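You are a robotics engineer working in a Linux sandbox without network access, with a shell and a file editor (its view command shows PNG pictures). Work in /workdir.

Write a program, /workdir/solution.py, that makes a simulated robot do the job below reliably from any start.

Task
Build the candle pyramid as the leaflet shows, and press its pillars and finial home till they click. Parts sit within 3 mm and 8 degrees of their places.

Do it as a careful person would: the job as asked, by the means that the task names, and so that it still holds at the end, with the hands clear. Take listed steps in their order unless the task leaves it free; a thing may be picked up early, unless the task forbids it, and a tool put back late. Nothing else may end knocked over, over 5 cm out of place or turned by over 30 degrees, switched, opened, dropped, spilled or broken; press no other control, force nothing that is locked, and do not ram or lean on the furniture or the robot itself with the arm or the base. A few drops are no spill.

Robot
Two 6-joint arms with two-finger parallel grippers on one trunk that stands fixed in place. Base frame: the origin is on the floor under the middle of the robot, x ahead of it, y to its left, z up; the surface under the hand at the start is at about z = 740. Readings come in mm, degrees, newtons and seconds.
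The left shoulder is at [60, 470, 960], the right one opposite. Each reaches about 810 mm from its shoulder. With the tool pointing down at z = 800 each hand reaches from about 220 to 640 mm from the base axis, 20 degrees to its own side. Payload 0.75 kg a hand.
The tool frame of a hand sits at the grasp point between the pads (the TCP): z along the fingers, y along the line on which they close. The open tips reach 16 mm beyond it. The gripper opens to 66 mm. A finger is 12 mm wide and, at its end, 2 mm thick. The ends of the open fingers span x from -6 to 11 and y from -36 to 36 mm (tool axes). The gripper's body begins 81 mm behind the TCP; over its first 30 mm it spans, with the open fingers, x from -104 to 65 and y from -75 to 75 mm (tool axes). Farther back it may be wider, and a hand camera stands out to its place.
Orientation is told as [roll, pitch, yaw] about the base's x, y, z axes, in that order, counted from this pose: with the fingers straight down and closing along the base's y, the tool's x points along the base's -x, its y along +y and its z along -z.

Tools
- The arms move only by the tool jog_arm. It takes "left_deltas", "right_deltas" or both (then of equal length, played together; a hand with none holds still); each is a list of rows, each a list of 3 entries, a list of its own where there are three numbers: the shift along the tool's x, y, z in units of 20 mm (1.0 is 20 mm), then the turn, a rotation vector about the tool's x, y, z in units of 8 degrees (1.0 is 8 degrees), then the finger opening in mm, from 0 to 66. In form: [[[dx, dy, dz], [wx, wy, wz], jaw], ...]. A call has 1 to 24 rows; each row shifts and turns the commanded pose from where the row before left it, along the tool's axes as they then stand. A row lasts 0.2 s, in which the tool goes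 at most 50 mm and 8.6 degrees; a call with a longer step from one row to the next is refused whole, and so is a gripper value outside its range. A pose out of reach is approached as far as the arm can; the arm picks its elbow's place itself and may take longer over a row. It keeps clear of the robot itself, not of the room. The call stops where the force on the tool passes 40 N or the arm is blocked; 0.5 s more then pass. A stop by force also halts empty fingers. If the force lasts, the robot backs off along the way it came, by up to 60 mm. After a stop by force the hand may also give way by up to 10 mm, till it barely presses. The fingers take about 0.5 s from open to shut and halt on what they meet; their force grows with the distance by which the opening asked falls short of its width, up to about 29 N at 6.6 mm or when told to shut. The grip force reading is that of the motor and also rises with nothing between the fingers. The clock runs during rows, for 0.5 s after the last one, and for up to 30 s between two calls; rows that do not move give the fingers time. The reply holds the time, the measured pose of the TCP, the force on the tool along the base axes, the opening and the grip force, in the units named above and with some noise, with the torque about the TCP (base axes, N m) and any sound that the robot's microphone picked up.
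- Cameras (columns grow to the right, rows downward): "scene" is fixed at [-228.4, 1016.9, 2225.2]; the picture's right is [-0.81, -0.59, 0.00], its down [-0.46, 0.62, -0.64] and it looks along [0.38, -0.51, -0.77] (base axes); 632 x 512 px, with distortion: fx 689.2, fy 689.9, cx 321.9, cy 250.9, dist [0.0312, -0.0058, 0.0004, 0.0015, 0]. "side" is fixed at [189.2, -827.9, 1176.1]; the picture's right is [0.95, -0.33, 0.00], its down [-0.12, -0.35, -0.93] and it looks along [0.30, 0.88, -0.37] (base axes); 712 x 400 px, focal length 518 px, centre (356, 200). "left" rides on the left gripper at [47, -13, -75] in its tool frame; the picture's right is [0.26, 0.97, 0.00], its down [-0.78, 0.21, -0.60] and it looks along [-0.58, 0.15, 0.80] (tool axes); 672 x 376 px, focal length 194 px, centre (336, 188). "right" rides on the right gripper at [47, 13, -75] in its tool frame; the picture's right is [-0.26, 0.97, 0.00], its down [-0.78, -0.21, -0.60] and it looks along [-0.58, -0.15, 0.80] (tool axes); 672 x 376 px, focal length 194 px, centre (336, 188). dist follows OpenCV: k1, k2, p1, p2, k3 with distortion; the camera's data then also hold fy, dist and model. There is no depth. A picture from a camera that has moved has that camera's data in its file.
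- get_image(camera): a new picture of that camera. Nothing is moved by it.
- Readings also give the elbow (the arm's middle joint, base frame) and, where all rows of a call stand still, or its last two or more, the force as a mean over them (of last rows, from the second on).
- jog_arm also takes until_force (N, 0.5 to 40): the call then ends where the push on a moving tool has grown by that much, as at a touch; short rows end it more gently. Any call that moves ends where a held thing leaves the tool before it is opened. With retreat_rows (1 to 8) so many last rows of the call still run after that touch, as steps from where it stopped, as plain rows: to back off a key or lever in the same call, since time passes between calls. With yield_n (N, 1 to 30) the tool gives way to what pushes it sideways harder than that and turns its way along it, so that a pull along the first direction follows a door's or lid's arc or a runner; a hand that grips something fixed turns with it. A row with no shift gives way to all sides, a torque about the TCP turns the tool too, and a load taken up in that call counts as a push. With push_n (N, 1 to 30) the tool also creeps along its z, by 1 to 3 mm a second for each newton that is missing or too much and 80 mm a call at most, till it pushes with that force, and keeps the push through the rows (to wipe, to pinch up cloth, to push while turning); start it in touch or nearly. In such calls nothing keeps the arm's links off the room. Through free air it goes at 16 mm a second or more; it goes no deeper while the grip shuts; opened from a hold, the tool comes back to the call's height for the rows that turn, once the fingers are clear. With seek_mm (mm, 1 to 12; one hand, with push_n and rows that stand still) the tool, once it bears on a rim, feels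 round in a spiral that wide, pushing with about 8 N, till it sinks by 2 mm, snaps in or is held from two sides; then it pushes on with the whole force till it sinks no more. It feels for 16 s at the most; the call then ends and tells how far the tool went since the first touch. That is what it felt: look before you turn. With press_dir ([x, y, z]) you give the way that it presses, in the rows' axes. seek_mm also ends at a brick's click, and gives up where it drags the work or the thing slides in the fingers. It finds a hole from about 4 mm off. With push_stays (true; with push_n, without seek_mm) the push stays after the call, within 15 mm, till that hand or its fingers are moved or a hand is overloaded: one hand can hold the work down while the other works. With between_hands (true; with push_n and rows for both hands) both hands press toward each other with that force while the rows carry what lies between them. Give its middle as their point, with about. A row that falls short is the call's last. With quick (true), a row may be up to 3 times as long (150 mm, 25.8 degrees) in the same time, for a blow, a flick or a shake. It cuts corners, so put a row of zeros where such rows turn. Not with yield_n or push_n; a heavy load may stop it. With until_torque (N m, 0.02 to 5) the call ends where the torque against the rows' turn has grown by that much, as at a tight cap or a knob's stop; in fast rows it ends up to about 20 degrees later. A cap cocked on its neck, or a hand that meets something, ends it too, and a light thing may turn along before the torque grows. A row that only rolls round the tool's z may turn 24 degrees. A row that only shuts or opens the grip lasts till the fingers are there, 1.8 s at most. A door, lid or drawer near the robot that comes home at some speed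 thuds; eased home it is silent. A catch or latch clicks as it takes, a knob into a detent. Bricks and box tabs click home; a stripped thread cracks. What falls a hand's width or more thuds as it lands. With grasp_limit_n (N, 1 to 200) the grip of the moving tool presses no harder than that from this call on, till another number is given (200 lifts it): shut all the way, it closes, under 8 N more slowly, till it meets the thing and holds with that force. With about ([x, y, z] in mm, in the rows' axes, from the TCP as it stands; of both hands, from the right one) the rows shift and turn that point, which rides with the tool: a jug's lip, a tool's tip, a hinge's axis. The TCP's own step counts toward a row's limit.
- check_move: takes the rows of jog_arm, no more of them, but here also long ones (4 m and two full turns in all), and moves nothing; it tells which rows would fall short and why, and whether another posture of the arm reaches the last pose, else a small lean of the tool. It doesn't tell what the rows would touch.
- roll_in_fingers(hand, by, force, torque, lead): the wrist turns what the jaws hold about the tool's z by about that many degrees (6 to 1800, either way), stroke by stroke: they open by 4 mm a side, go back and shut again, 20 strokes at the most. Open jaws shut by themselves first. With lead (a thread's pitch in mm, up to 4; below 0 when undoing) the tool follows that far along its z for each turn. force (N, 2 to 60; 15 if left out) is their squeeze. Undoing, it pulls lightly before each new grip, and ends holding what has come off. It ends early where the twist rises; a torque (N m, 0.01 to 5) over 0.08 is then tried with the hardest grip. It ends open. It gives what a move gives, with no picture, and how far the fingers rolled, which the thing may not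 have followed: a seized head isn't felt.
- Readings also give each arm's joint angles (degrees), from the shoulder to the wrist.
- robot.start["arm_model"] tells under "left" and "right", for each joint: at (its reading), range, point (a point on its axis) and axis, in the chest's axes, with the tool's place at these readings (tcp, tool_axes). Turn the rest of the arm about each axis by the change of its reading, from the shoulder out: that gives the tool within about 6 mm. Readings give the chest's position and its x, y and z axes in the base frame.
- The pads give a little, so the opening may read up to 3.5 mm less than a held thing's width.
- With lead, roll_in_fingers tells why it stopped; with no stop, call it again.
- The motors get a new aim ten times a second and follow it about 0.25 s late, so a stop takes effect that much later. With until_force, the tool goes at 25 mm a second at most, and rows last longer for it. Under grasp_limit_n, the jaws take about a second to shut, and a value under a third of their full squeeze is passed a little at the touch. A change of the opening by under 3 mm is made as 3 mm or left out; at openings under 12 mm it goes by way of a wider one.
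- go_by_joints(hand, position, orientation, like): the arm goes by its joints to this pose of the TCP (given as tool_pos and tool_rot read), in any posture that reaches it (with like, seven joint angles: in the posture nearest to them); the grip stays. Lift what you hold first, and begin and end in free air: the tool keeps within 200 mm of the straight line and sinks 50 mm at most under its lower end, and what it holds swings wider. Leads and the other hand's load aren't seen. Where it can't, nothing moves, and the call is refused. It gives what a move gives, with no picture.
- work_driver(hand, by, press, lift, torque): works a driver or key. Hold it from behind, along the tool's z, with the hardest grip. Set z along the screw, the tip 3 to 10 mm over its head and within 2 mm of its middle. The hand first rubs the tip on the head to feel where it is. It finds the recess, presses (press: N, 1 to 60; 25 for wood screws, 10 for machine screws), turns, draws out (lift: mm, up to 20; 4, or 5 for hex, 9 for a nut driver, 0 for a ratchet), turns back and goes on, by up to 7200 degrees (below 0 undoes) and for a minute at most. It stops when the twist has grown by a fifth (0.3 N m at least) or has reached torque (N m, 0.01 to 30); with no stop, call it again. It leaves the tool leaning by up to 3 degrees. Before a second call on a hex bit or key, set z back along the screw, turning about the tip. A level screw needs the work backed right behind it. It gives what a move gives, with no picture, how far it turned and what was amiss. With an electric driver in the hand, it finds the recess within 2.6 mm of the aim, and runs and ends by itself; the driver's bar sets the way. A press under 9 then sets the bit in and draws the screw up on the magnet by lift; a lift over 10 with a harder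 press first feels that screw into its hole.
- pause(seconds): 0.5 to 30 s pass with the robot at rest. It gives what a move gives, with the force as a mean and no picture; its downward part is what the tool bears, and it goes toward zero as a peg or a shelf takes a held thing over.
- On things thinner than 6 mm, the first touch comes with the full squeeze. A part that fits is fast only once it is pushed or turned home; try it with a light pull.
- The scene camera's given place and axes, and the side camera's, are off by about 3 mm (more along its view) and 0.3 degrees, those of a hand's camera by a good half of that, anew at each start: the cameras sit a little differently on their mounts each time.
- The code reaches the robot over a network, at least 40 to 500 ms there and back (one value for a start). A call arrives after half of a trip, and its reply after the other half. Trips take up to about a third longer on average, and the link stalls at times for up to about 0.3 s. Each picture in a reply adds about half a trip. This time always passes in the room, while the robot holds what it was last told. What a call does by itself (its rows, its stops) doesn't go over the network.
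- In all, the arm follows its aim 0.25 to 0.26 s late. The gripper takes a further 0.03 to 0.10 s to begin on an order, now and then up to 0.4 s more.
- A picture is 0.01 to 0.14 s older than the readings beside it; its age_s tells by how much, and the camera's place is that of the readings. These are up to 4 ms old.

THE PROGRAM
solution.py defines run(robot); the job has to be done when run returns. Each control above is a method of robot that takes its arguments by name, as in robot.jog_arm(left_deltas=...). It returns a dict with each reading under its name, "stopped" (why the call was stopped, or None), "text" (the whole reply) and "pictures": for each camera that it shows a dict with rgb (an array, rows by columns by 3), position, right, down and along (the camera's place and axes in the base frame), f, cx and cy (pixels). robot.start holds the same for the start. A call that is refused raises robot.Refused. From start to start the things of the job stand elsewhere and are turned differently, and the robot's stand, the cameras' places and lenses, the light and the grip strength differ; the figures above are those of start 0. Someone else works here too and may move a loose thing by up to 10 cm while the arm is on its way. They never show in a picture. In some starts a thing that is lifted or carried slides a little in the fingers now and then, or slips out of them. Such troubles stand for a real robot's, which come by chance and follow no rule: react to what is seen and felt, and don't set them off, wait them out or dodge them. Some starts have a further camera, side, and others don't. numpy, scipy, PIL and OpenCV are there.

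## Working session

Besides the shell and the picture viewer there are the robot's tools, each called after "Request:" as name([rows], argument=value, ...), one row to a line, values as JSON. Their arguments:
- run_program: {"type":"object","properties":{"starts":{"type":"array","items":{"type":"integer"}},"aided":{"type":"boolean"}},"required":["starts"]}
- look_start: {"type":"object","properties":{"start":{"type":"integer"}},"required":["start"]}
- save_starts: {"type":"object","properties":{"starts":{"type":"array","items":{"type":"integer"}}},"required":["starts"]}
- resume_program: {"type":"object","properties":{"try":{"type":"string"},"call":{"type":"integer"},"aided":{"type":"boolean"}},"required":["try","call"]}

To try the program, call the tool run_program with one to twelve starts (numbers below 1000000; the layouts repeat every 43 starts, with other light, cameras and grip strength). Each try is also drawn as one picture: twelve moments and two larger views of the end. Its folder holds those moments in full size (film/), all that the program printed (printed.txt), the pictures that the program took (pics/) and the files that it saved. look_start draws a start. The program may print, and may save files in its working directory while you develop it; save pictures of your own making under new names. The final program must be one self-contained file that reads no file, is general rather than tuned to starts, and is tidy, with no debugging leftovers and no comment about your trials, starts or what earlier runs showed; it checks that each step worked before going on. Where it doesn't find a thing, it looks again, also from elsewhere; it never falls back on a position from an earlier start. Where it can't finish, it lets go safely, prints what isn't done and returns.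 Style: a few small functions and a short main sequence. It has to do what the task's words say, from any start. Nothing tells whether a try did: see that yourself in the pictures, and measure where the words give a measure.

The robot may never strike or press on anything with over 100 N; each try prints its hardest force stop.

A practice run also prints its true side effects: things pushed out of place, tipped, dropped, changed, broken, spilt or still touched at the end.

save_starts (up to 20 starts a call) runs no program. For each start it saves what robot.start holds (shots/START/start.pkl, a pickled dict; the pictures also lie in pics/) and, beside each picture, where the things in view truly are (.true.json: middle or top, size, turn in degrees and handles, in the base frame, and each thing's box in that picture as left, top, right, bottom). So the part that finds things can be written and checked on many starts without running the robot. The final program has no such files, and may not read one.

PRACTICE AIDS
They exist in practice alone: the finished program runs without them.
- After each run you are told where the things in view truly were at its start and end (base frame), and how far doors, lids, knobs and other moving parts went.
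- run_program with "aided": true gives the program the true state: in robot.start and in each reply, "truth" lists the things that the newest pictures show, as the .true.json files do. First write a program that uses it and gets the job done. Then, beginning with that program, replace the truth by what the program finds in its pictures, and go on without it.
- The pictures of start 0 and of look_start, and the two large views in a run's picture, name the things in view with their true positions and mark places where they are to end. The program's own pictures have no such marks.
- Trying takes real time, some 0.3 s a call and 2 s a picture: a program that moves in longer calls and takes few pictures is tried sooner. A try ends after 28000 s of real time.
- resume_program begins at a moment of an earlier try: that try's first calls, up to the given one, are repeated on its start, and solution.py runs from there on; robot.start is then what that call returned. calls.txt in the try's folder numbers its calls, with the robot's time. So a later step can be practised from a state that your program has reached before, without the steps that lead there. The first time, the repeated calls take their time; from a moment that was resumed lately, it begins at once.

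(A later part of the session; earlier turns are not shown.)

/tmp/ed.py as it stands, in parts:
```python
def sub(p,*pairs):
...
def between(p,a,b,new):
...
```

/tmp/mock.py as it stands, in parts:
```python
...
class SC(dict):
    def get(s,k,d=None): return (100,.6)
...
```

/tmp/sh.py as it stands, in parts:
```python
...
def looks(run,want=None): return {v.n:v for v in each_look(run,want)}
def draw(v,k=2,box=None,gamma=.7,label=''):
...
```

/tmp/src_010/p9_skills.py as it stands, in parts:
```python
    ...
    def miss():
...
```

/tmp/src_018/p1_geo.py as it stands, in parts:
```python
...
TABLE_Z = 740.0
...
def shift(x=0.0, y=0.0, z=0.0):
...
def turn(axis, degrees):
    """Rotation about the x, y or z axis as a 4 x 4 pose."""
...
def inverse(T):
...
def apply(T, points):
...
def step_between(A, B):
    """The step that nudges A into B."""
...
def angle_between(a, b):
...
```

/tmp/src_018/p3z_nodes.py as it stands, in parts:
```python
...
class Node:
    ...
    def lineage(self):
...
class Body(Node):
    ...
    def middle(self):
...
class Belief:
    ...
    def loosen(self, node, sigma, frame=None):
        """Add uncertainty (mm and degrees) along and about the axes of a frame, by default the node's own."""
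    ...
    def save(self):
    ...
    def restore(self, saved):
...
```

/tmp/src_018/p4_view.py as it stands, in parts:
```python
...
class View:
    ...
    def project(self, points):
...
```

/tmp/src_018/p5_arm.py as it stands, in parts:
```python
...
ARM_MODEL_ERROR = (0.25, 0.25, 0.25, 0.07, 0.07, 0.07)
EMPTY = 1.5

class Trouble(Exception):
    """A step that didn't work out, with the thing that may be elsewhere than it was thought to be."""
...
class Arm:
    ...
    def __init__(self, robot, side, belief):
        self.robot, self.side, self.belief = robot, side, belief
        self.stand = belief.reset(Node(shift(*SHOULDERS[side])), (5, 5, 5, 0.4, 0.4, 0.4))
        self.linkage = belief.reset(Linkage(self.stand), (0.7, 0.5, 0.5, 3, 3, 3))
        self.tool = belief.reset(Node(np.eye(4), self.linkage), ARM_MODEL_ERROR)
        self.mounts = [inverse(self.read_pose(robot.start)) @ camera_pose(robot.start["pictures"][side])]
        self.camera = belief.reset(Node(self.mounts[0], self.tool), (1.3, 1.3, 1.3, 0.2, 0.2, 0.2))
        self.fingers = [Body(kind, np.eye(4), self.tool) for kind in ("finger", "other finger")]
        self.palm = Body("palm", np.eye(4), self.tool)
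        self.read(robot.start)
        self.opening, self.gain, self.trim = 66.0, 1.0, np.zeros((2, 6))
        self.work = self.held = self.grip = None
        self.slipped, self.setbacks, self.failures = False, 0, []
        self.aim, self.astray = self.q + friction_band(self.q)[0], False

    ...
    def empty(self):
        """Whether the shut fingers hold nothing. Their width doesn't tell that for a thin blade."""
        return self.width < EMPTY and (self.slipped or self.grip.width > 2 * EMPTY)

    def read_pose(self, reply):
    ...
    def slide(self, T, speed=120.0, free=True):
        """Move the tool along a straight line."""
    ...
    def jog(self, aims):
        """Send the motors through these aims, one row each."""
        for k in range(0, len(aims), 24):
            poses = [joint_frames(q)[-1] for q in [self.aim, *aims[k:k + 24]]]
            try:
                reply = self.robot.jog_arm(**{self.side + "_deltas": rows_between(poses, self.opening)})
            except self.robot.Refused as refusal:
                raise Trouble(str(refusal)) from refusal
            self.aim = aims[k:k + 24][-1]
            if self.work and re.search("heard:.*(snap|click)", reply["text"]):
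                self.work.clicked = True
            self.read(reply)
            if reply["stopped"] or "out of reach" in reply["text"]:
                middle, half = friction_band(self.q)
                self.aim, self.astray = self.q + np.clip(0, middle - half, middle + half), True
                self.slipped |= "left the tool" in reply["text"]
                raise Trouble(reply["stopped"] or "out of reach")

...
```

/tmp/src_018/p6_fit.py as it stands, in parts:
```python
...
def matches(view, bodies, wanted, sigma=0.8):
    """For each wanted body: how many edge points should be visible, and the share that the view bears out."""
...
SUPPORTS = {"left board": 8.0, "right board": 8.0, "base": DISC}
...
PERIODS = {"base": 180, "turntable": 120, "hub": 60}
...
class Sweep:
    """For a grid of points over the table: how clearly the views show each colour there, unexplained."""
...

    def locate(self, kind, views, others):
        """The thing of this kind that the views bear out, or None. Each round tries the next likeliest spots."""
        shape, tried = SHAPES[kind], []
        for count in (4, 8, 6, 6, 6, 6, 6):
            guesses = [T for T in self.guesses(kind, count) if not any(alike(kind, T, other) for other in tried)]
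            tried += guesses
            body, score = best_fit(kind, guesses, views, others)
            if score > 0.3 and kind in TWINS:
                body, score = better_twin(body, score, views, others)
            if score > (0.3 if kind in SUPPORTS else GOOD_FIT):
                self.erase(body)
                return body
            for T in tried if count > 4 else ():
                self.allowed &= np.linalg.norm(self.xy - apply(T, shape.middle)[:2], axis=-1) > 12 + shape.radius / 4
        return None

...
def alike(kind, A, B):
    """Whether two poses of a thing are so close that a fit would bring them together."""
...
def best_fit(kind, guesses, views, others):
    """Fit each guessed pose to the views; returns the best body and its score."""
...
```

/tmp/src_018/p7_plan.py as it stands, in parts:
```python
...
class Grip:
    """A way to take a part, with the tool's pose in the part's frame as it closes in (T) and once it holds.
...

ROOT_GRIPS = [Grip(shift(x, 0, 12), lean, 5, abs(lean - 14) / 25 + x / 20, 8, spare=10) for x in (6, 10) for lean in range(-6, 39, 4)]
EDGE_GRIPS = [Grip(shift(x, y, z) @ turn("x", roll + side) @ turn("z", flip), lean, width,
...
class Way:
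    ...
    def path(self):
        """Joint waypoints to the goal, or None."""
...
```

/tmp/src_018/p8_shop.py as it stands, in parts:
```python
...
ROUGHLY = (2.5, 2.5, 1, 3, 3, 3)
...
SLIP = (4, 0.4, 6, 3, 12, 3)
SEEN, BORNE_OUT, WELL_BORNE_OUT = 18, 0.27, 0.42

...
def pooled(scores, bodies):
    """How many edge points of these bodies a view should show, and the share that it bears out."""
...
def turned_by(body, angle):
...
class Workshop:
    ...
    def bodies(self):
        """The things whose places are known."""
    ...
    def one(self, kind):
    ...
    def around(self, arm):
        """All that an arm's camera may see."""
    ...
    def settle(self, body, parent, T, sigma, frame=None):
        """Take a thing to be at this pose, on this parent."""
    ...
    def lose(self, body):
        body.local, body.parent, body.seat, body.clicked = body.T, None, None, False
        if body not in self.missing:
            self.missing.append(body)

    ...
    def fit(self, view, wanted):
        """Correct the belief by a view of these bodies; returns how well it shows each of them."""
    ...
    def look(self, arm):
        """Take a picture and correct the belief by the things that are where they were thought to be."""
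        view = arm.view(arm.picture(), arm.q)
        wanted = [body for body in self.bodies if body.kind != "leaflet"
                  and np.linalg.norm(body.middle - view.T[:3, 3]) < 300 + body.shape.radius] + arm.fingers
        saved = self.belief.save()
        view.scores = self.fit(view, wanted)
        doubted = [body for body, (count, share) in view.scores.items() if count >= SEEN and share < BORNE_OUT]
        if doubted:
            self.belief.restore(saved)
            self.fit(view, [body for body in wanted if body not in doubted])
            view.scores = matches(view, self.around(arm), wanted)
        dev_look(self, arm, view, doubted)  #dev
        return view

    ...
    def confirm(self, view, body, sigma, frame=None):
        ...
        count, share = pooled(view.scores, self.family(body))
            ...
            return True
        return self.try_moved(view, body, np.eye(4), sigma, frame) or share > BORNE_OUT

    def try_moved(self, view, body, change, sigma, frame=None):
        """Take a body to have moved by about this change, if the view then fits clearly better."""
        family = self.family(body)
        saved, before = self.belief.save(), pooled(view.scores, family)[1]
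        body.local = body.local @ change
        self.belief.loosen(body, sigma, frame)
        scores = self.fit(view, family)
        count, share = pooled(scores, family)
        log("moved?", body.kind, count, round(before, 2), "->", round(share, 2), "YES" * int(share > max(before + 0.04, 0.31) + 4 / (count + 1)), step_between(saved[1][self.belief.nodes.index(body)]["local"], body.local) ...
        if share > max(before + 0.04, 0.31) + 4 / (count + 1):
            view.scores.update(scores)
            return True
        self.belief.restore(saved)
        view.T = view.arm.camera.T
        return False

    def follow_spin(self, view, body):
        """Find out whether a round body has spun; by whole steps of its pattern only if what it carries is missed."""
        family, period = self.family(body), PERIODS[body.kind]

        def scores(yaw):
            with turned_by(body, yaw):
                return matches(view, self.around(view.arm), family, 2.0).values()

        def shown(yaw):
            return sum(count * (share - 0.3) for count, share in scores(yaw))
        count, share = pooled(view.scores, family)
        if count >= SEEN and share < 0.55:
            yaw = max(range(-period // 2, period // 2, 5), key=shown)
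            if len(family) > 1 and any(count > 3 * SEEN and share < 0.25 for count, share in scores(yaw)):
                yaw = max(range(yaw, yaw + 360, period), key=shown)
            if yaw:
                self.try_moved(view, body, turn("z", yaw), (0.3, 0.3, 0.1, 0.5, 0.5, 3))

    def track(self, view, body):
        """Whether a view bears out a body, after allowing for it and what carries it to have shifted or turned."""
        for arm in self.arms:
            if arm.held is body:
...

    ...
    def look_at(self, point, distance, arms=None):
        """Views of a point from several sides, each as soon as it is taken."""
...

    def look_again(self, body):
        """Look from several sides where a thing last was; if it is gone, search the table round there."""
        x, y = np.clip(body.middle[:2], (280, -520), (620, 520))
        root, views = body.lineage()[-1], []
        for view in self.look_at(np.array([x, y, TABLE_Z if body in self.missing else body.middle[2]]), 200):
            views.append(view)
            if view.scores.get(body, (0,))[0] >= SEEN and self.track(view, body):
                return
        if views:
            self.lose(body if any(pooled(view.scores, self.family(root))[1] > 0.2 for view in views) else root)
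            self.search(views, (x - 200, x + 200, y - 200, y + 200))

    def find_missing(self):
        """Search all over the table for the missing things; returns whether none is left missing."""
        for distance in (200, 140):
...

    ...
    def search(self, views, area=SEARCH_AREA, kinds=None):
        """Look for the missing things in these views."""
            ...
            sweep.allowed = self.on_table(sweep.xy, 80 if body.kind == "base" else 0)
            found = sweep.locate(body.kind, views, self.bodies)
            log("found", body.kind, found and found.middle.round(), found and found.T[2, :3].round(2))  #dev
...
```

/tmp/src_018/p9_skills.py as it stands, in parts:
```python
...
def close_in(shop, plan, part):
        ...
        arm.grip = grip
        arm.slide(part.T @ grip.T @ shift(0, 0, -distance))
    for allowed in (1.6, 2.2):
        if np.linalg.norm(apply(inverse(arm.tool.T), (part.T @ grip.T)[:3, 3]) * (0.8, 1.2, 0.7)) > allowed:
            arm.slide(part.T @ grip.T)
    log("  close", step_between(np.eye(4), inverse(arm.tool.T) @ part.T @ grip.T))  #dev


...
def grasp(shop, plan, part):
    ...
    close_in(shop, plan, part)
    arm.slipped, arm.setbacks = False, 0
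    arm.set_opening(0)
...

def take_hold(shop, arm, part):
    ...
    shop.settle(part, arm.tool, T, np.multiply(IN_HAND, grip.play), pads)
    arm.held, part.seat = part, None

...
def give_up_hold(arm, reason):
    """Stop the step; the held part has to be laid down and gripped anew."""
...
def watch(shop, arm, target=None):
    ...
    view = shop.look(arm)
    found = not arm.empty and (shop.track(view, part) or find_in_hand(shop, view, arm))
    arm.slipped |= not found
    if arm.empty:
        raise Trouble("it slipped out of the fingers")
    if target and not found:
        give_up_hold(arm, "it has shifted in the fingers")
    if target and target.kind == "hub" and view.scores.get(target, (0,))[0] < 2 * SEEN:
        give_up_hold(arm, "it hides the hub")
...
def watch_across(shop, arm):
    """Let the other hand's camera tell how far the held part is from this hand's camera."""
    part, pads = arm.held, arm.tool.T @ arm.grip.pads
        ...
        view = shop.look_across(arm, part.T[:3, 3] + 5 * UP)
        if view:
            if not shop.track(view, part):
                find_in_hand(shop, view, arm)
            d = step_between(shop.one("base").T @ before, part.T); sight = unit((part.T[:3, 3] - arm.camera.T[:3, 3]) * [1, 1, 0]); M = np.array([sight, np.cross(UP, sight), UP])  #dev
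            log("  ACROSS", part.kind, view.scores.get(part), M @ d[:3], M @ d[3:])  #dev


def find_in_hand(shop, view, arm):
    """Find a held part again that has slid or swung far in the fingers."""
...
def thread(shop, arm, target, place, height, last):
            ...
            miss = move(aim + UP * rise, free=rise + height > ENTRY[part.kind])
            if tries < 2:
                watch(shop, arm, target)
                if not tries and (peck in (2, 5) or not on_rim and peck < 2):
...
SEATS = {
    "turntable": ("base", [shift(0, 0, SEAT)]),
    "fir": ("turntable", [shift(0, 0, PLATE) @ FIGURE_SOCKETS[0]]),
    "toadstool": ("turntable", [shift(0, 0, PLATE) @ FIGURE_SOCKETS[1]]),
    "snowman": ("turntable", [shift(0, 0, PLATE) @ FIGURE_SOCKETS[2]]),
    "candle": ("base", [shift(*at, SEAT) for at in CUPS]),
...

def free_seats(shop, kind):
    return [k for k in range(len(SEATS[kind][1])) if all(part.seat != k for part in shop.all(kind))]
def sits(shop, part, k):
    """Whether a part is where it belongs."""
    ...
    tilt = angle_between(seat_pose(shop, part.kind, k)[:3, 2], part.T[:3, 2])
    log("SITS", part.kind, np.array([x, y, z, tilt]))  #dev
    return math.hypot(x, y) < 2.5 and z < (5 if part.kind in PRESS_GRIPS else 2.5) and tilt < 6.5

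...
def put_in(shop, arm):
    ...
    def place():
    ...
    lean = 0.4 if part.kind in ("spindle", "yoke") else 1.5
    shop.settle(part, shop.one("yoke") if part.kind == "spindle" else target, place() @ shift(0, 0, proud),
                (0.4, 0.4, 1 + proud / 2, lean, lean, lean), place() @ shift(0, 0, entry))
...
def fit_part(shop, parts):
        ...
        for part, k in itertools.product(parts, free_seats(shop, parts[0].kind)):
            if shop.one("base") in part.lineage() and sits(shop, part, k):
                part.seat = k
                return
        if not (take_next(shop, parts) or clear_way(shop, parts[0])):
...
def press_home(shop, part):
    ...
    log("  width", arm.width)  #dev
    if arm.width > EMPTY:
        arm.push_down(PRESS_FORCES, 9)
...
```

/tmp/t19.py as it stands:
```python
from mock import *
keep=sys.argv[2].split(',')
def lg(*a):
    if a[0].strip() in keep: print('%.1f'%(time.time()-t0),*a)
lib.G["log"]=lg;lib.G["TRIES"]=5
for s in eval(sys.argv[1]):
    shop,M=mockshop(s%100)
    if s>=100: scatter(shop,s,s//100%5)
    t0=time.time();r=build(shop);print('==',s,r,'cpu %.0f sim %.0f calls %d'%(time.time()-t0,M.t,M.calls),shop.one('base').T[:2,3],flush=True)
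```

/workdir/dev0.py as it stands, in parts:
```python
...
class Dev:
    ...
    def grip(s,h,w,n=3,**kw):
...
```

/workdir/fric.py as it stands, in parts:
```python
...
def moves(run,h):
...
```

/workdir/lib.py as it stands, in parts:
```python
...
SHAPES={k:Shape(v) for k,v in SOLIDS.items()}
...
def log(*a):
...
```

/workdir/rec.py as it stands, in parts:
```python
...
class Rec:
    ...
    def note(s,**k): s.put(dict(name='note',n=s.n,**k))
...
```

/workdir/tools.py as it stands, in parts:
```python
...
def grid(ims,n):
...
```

View /workdir/v/a.png

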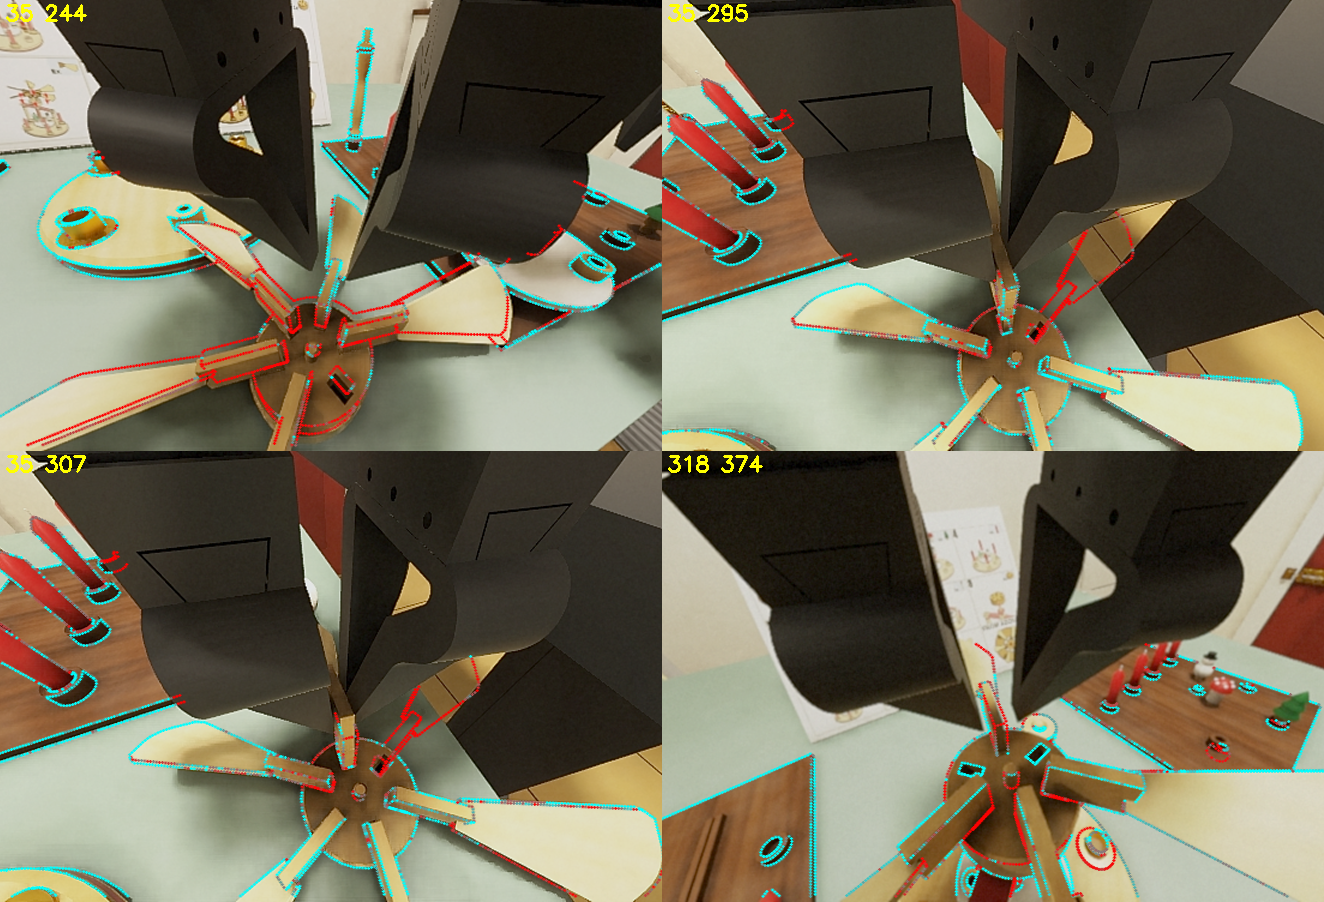

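```bash
cd /workdir; cat /tmp/ed.py; cat > /tmp/e1.py <<'E'
import sys;sys.path.insert(0,'/tmp')
from ed import *
sub('p5_arm.py',
('EMPTY = 1.5','EMPTY = 0.5'),
('self.slipped, self.setbacks, self.failures = False, 0, []','self.setbacks, self.failures = 0, []'),
('''        """Whether the shut fingers hold nothing. Their width doesn't tell that for a thin blade."""
        return self.width < EMPTY and (self.slipped or self.grip.width > 2 * EMPTY)
''','''        """Whether the shut fingers hold nothing."""
        return self.width < EMPTY
'''),
('''                self.slipped |= "left the tool" in reply["text"]
''',''))
sub('p7_plan.py',
('Grip(shift(x, 0, 12), lean, 5, abs(lean - 14) / 25 + x / 20, 8, spare=10)','Grip(shift(x, 0, 12.5), lean, 5, abs(lean - 14) / 25 + x / 20, 9.5, spare=10)'))
sub('p8_shop.py',
('SEEN, BORNE_OUT, WELL_BORNE_OUT = 18, 0.27, 0.42','SPIN = (0.3, 0.3, 0.1, 0.5, 0.5, 3)\nSEEN, FAINT, BORNE_OUT, WELL_BORNE_OUT = 18, 0.19, 0.27, 0.42'),
('if count >= SEEN and share < BORNE_OUT]','if count >= SEEN and share < FAINT + 0.03]'),
('sigma, frame) or share > BORNE_OUT','sigma, frame) or share > (FAINT if body.parent else BORNE_OUT)'))
between('p8_shop.py','    def try_moved','    def track','''    def try_moved(self, view, body, change, sigma, frame=None):
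        """Take a body to have moved by about this change, if the view then fits clearly better."""
        family = self.family(body)
        saved, before = self.belief.save(), pooled(view.scores, family)[1]
        start = body.local = body.local @ change
        self.belief.loosen(body, sigma, frame)
        count, share = pooled(self.fit(view, family), family)
        toppled = not body.parent and angle_between(start[2, :3], body.local[2, :3]) > 18
        better = share > max(before + 0.04, 0.31) + 4 / (count + 1) and not toppled
        log("moved?", body.kind, count, round(before, 2), "->", round(share, 2), "YES" * int(better), step_between(saved[1][self.belief.nodes.index(body)]["local"], body.local))  #dev
        if better:
            view.scores = matches(view, self.around(view.arm), list({*view.scores, *family} & {*self.around(view.arm)}))
        else:
            self.belief.restore(saved)
            view.T = view.arm.camera.T
        return better

    def follow_spin(self, view, body):
        """Find out whether a round body has spun; by whole steps of its pattern only if what it carries is missed."""
        family, period = self.family(body), PERIODS[body.kind]

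        def try_turns(yaws, enough):
            def shown(yaw):
                with turned_by(body, yaw):
                    scores = matches(view, self.around(view.arm), family, 2.0)
                return sum(count * (min(share, enough) - 0.3) for count, share in scores.values())
            if yaw := max(yaws, key=shown):
                self.try_moved(view, body, turn("z", yaw), SPIN)
        count, share = pooled(view.scores, family)
        if count >= SEEN and share < 0.55:
            try_turns(range(-period // 2, period // 2, 5), 1)
        scores = [view.scores.get(part, (0, 0)) for part in family]
        if pooled(view.scores, family)[1] > BORNE_OUT and any(count > 3 * SEEN and share < FAINT for count, share in scores):
            try_turns(range(0, 360, period), 0.35)

''')
between('p8_shop.py','    def look_again','    def find_missing','''    def look_again(self, body):
        """Look from several sides where a thing last was; if it isn't clearly there, search the table round there."""
        x, y = np.clip(body.middle[:2], (280, -520), (620, 520))
        root, views = body.lineage()[-1], []
        for view in self.look_at(np.array([x, y, TABLE_Z if body in self.missing else body.middle[2]]), 200):
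            views.append(view)
            count, share = view.scores.get(body, (0, 0))
            if count >= SEEN and (body.parent or body.kind in SUPPORTS or share > 0.5) and self.track(view, body):
                return
        if views:
            self.lose(body if any(pooled(view.scores, self.family(root))[1] > 0.2 for view in views) else root)
            self.search(views, (x - 200, x + 200, y - 200, y + 200))

''')
sub('p8_shop.py',('sweep.locate(body.kind, views, self.bodies)','sweep.locate(body, views, self.bodies)'))
sub('p6_fit.py',('''    def locate(self, kind, views, others):
        """The thing of this kind that the views bear out, or None. Each round tries the next likeliest spots."""
        shape, tried = SHAPES[kind], []
        for count in (4, 8, 6, 6, 6, 6, 6):
            guesses = [T for T in self.guesses(kind, count) if not any(alike(kind, T, other) for other in tried)]
            tried += guesses
            body, score = best_fit(kind, guesses, views, others)
''','''    def locate(self, lost, views, others):
        """A lost thing as the views bear it out, or None. Each round tries the next likeliest spots."""
        kind, shape, tried = lost.kind, lost.shape, []
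        for count in (4, 8, 6, 6, 6, 6, 6):
            guesses = [T for T in self.guesses(kind, count) if not any(alike(kind, T, other) for other in tried)]
            tried += guesses
            body, score = best_fit(kind, guesses + [lost.T] * (count == 4), views, others)
'''))
sub('p9_skills.py',
('arm.slide(part.T @ grip.T @ shift(0, 0, -distance))','arm.slide(part.T @ grip.T @ shift(0, 0, -distance), 120 if distance else 50)'),
('''    for allowed in (1.6, 2.2):
        if np.linalg.norm(apply(inverse(arm.tool.T), (part.T @ grip.T)[:3, 3]) * (0.8, 1.2, 0.7)) > allowed:
            arm.slide(part.T @ grip.T)
    log("  close", step_between(np.eye(4), inverse(arm.tool.T) @ part.T @ grip.T))  #dev
''','''    for allowed in (1.6, 2.2, 6):
        log("  close", step_between(np.eye(4), inverse(arm.tool.T) @ part.T @ grip.T))  #dev
        if np.linalg.norm(apply(inverse(arm.tool.T), (part.T @ grip.T)[:3, 3]) * (0.8, 1.2, 0.7)) < allowed:
            return
        arm.slide(part.T @ grip.T, 50)
    raise Trouble("the fingers are held up")
'''),
('arm.slipped, arm.setbacks = False, 0','arm.setbacks = 0'),
('''    found = not arm.empty and (shop.track(view, part) or find_in_hand(shop, view, arm))
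    arm.slipped |= not found
    if arm.empty:
        raise Trouble("it slipped out of the fingers")
    if target and not found:
        give_up_hold(arm, "it has shifted in the fingers")
''','''    if arm.empty:
        raise Trouble("it slipped out of the fingers")
    if not (shop.track(view, part) or find_in_hand(shop, view, arm) or not target or watch_across(shop, arm)):
        give_up_hold(arm, "it has shifted in the fingers")
'''),
('''    """Let the other hand's camera tell how far the held part is from this hand's camera."""''','''    """Let the other hand's camera tell how far the held part is from this hand's camera; returns whether it saw it."""'''),
('''        if view:
            if not shop.track(view, part):
                find_in_hand(shop, view, arm)
''','''        if view:
            seen = shop.track(view, part) or find_in_hand(shop, view, arm)
'''),
('''M @ d[:3], M @ d[3:])  #dev
''','''M @ d[:3], M @ d[3:])  #dev
            return seen
    return False
'''),
('''            if tries < 2:
''','''            if miss[2] > 8:
                raise Trouble("something is in the way", target)
            if tries < 2:
'''),
('if arm.width > EMPTY:','if not arm.empty:'))
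E
python3 /tmp/e1.py; grep -n "slipped\|EMPTY" src/* lib.py /tmp/mock.py | cut -c1-160
```

```text
def sub(p,*pairs):
    p='/workdir/src/'+p;s=open(p).read()
    for a,b in pairs:
        assert s.count(a)==1,(p,a,s.count(a))
        s=s.replace(a,b)
    open(p,'w').write(s)
def between(p,a,b,new):
    p='/workdir/src/'+p;s=open(p).read();i=s.index(a);j=s.index(b,i) if b else len(s)
    open(p,'w').write(s[:i]+new+s[j:])
src/p5_arm.py:11:EMPTY = 0.5
src/p5_arm.py:110:        return self.width < EMPTY
src/p9_skills.py:94:        raise Trouble("it slipped out of the fingers")
/tmp/mock.py:24:        a.robot=M;a.astray=False;a.work=None;a.slipped=False;a.setbacks=0;a.failures=[];a.palm=Body('palm',np.eye(4),a.tool);a.assume(a.joints_f
```

```bash
cd /workdir; export OMP_NUM_THREADS=1 OPENBLAS_NUM_THREADS=1; cat > /tmp/e2.py <<'E'
import sys;sys.path.insert(0,'/tmp')
from ed import *
sub('p8_shop.py',('body.local, body.parent, body.seat, body.clicked = body.T, None, None, False','body.local, body.parent, body.seat = body.T, None, None'))
sub('p9_skills.py',
('arm.held, part.seat = part, None','arm.held, part.seat, part.clicked = part, None, False'),
('and z < (5 if part.kind in PRESS_GRIPS else 2.5) and','and -6 < z < (5 if part.kind in PRESS_GRIPS else 2.5) and'),
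('''    log("SITS", part.kind, np.array([x, y, z, tilt]))  #dev
''','''    math.hypot(x, y) < 12 and log("SITS", part.kind, np.array([x, y, z, tilt]))  #dev
'''),
('''def free_seats(shop, kind):''','''def carrier(shop, kind):
    """The thing with which a seated part of this kind moves."""
    return shop.one("yoke" if kind == "spindle" else SEATS[kind][0])


def free_seats(shop, kind):'''),
('shop.settle(part, shop.one("yoke") if part.kind == "spindle" else target, place() @ shift(0, 0, proud),','shop.settle(part, carrier(shop, part.kind), place() @ shift(0, 0, proud),'),
('''            if shop.one("base") in part.lineage() and sits(shop, part, k):
                part.seat = k
''','''            if sits(shop, part, k):
                shop.settle(part, carrier(shop, part.kind), part.T, np.multiply(ROUGHLY, 0.4)).seat = k
'''))
E
python3 /tmp/e2.py; grep -h "  at \[ *[-0-9. ]* \(8\.\|4\.\|3\.[0-9]\) *\] " runs/01[4-8]_start*/out.txt | sed 's/.*at \[[^]]*\] *\[//' | awk '{h[int($3)]++} END{for(k in h) print k,h[k]}' | sort -n | tr '\n' ';'; echo; grep -h "  at \[" runs/01[4-8]_start*/out.txt | grep -v "\-4\. *\] \[\|-8\.5\|-1[0-9]\.[0-9] *\] \[" | awk -F'[][]' '{split($6,a," "); split($4,b," "); if(a[3]>6 && b[3]>0) print}' | head -20; cat devsol.py; cat build.py
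```

```text
-8 1;-7 1;-5 3;-4 7;-3 26;-2 65;-1 155;0 571;1 102;2 31;3 16;4 6;5 1;6 1;11 1;14 2;15 3;
[264 323 1413]   at [0. 0. 7.] [ 2.78  1.24  6.02  0.83 -0.56 -0.43] [ 3.4  9.  -2.5]
[276 338 1522]   at [0.86 0.51 2.6 ] [ 1.89  3.59 10.52  0.48 -0.35 -0.04] [ 0.2  1.7 -1.4]
[355 470 1891]   at [0. 0. 8.] [ 0.46  0.73  6.49 -0.37 -0.27  0.12] [ 1.4 -0.8 -0.3]
[296 473 1784]   at [0. 0. 8.] [ 3.14  3.23 11.67  0.54 -0.58  0.09] [-4.2 -6.5 12. ]
[298 476 1807]   at [0. 0. 4.] [ 4.48  5.01 15.23  0.93 -0.57 -0.  ] [-1.2 -3.6 19.3]
[300 480 1832]   at [0.  0.  3.6] [ 4.86  6.17 15.35  1.39 -0.71 -0.29] [ 0.4 -1.7 20.9]
[301 481 1840]   at [0.  0.  3.2] [ 5.62  6.73 15.66  1.45 -1.02 -0.09] [ 0.2 -1.1 21.6]
[302 482 1850]   at [0.  0.  3.2] [ 5.73  6.59 14.96  1.55 -1.03 -0.09] [ 0.7 -1.1 20.8]
[303 484 1857]   at [0.  0.  3.2] [ 5.62  6.51 14.45  1.56 -0.94 -0.19] [-0.2 -1.5 19.2]
import sys; sys.path.insert(0,'/workdir')
import lib
from lib import *
from rec import Rec
import traceback,time
_press=lib.press_home
def press(shop,part):
    part.presses=getattr(part,'presses',0)+1
    try: _press(shop,part)
    finally:
        if part.presses>=3: part.clicked=True
lib.G['press_home']=press
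_build=lib.build
def build(shop):
    while (r:=_build(shop)) and r.split()[0] in ('fir','toadstool','snowman','candle','vane') and r.split()[0] not in DEV['skip']:
        log('GIVING UP',r);DEV['skip'].append(r.split()[0]);lib.clear_hands(shop)
        for b in list(shop.missing): shop.missing.remove(b);shop.things.remove(b)
    return r
lib.G['build']=build
_step=lib.dev_step
def step(shop,name):
    _step(shop,name)
    if time.time()-DEV['R'].t0>DEV['limit']: raise TimeoutError
lib.G['dev_step']=step
def run(robot):
    R=DEV['R']=Rec(robot);start=int(os.getcwd().split('start')[-1])
    DEV['skip']=[];DEV['limit']=125*60
    try: lib.run(R)
    except Exception: R.pr(traceback.format_exc())
    print('ok',R.t)
"""joins src/ into one self-contained file"""
import os,re,json,sys,numpy as np
def src(n): return open('/workdir/src/'+n).read()
HEAD='''"""Builds the candle pyramid.

The two hand cameras compare what they see with solid models of the parts. One Kalman filter holds the poses of
all things and the errors of both arms, so every picture improves both. Grips and paths are planned on the
same models, and each step is checked by sight, by the fingers' opening, by how far a part sinks and by its click.
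"""
import collections
import contextlib
import copy
import functools
import itertools
import math
import re

import cv2
import numpy as np
from scipy.spatial import cKDTree
from scipy.spatial.transform import Rotation

'''
def build(dev=False):
    names='TABLE, BOARD, WOOD, BLADE, WHITE, RED, GREEN, BRASS, HOLE, BLACK'.split(', ')
    C=json.load(open('/workdir/colours.json'))
    def num(x,d): return ('%.*f'%(d,x)).rstrip('0').rstrip('.').replace('-0','0') if abs(x)<0.5*10**-d else ('%.*f'%(d,x)).rstrip('0').rstrip('.')
    def tup(v,d): return '('+', '.join(num(x,d) or '0' for x in v)+')'
    col='# Colour class, mean of colour_features and root of its inverse covariance.\nCOLOURS = [\n'+''.join('    (%s, %s, (%s)),\n'%(names[c],tup(m,3),', '.join(tup(r,2) for r in root)) for c,m,root in C)+']\n'
    RGB=np.array([(150,172,150),(85,45,25),(205,175,105),(205,195,150),(200,195,188),(160,30,25),(25,80,35),(170,120,30),(45,30,15),(22,22,20)],float)
    col+='LIGHTNESS = np.array([%s])\nPIXEL_OFFSET = 0.5\n'%', '.join('%.2f'%x for x in [*np.log(RGB.mean(1)),5])
    parts=[src('p1_geo.py'),src('p2_shapes.py'),src('p3_parts.txt').replace('~','').rstrip()+'\nSOLIDS["other finger"] = mirrored(SOLIDS["finger"])\nSHAPES = {kind: Shape(solids) for kind, solids in SOLIDS.items()}\n',src('p3z_nodes.py')]
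    v=src('p4_view.py').replace('\n\n\ndef colour_features','\n'+col+'\n\ndef colour_features',1).replace('def table_gain','COLOUR_FIT = colour_table()\nLENIENT_FIT = lenient_table()\n\n\ndef table_gain',1)
    parts+=[v]+[src(n) for n in sorted(os.listdir('/workdir/src')) if n>'p5' and n.endswith('.py')]
    text=HEAD+'\n\n\n'.join(p.strip('\n') for p in parts)+'\n'
    if not dev: text=''.join(l for l in text.splitlines(True) if not l.rstrip().endswith('#dev'))
    text=re.sub(r'\n{4,}','\n\n\n',text)
    return text
if __name__=='__main__':
    open(sys.argv[1],'w').write(build())
```

```bash
cd /workdir; export OMP_NUM_THREADS=1 OPENBLAS_NUM_THREADS=1; python3 - <<'E'
import sys;sys.path.insert(0,'/tmp')
from ed import *
sub('p9_skills.py',('if miss[2] > 8:','if miss[2] > 8 and arm.force[2] > 6:'))
E
cat > /tmp/h4.py <<'E'
from sh import *
import time
ims=[]
for s,c in [(3,220),(3,274),(9,75),(9,206),(14,147),(14,175),(318,296),(318,428),(321,342),(321,378)]:
    run=f'018_start{s}';L=looks(run,set(range(c,c+9)));first=L[c]
    txt=[l for l in open(f'/workdir/runs/{run}/out.txt') if c<int(l[1:].split()[0])<c+9 and 'STEP' in l]
    end=int(txt[0][1:].split()[0]) if txt else c+8
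    views=[v for n,v in L.items() if c<n<=end]
    i=min((i for i,b in enumerate(first.bodies) if b.kind=='vane'),key=lambda i:np.linalg.norm(first.bodies[i].middle-first.note['tool'][:3,3]))
    lost=first.bodies[i];others=[b for b in first.bodies if b is not lost and 'finger' not in b.kind]
    for v in views: v.hand=[b for b in v.bodies if 'finger' in b.kind]
    t=time.time();x,y=lost.middle[:2];sw=Sweep(views,others,(x-200,x+200,y-200,y+200));f=sw.locate(lost,views,others)
    print(s,c,len(views),lost.T[2,:3].round(2),f and (f.T[2,:3].round(2),(f.middle-lost.middle).round(),round(best_fit('vane',[f.T],views,others)[1],2)),'hint',round(best_fit('vane',[lost.T],views,others)[1],2),round(time.time()-t,1))
    if f:
        v=views[-1];v.bodies=[f]+others+v.hand;v.sc=[1]+[None]*(len(v.bodies)-1);u,w=v.project(f.middle).astype(int);u=min(max(u,60),612);w=min(max(w,60),316)
        ims.append(draw(v,2.2,(w-60,w+60,u-60,u+60),label=f'{s} {c}'))
cv2.imwrite('/workdir/v/a.png',grid(ims,5))
E
cd /tmp; python3 h4.py 2>&1 | grep -v twin
```

```text
3 220 2 [-0.17 -0.    0.99] (array([ 0.16, -0.99,  0.06]), array([-2.,  8., -4.]), 0.74) hint 0.17 1.1
3 274 2 [-0.14  0.    0.99] (array([ 0.16, -0.99,  0.05]), array([-4.,  6., -6.]), 0.73) hint 0.25 1.2
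9 75 3 [-0.17 -0.02  0.99] (array([ 0.17, -0.98,  0.06]), array([-4.,  6., -4.]), 0.68) hint 0.0 3.1
9 206 2 [0.09 0.01 1.  ] (array([ 0.17, -0.98,  0.04]), array([ -0.,   4., -13.]), 0.73) hint 0.0 1.1
14 147 2 [ 0.04 -0.    1.  ] (array([ 0.16, -0.99,  0.05]), array([  4.,   6., -11.]), 0.72) hint 0.24 0.9
14 175 2 [ 0.03 -0.01  1.  ] (array([ 0.16, -0.98,  0.1 ]), array([  1.,  -0., -10.]), 0.72) hint 0.47 0.9
Traceback (most recent call last):
  File "/tmp/h4.py", line 6, in <module>
    txt=[l for l in open(f'/workdir/runs/{run}/out.txt') if c<int(l[1:].split()[0])<c+9 and 'STEP' in l]
                                                              ~~~^^^^^^^^^^^^^^^^^^
ValueError: invalid literal for int() with base 10: 'File'
```

View /workdir/v/a.png

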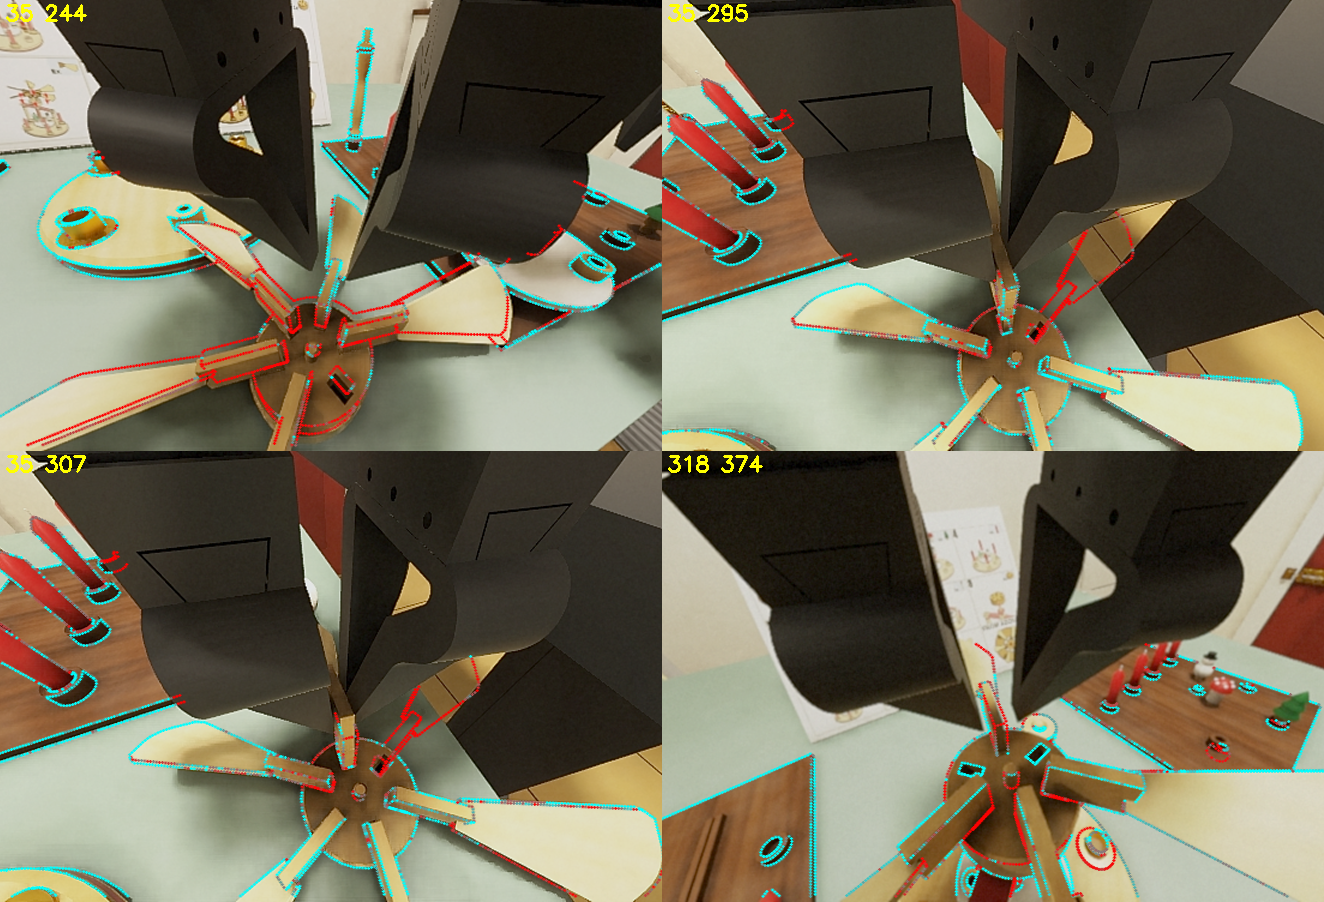

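```bash
cd /workdir; export OMP_NUM_THREADS=1 OPENBLAS_NUM_THREADS=1; grep -h "Error" runs/018_start*/out.txt | sort | uniq -c; cd /tmp; (timeout 500 python3 t19.py "[3,35,23,12]" "TROUBLE,rotor,handier,PASS,onward,PLAN vane" > m1.txt 2>&1 & timeout 500 python3 t19.py "[9,18,27,5]" "TROUBLE,rotor,handier,PASS,onward,PLAN vane" > m2.txt 2>&1; wait); python3 ms.py m1.txt | cut -c1-250; python3 ms.py m2.txt | cut -c1-250; tail -3 m1.txt m2.txt | cut -c1-200; cd /workdir; python3 build.py /tmp/sol.py; python3 -c "
import sys;sys.path.insert(0,'/tmp');import sol;print('ok')"; wc /tmp/sol.py; python3 -m pyflakes /tmp/sol.py 2>&1 | head
```

```text
      2     if time.time()-DEV['R'].t0>DEV['limit']: raise TimeoutError
      2 TimeoutError
== 3 None  22 sim 641 calls 306  
== 35 None  25 sim 693 calls 326  END >r1.6 >l5
== 23 None  41 sim 678 calls 321  
== 12 None  31 sim 705 calls 328  END >r1.6 >l5
== 9 None  52 sim 725 calls 343  >r5 R-30 hfin hfin
== 18 None  80 sim 819 calls 373  R-60 >r1.6 >l5 R30 >r5 hfin hfin
== 27 None  32 sim 696 calls 329  >r5 R30 R30
== 5 None  35 sim 692 calls 327  >r5 hfin
ok
  2525  15790 123292 /tmp/sol.py
python3.13: No module named pyflakestail: option used in invalid context -- 3
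```

```bash
cd /workdir; rm -rf /tmp/src_019; cp -r src /tmp/src_019; sed -i 's/125\*60/100*60/' devsol.py; cp devsol.py solution.py; df -h /workdir /tmp | cat; du -sh runs
```

```text
Filesystem      Size  Used Avail Use% Mounted on
/dev/vda        252G  8.1G   74G  10% /
/dev/vda        252G  8.1G   74G  10% /
5.8G	runs
```

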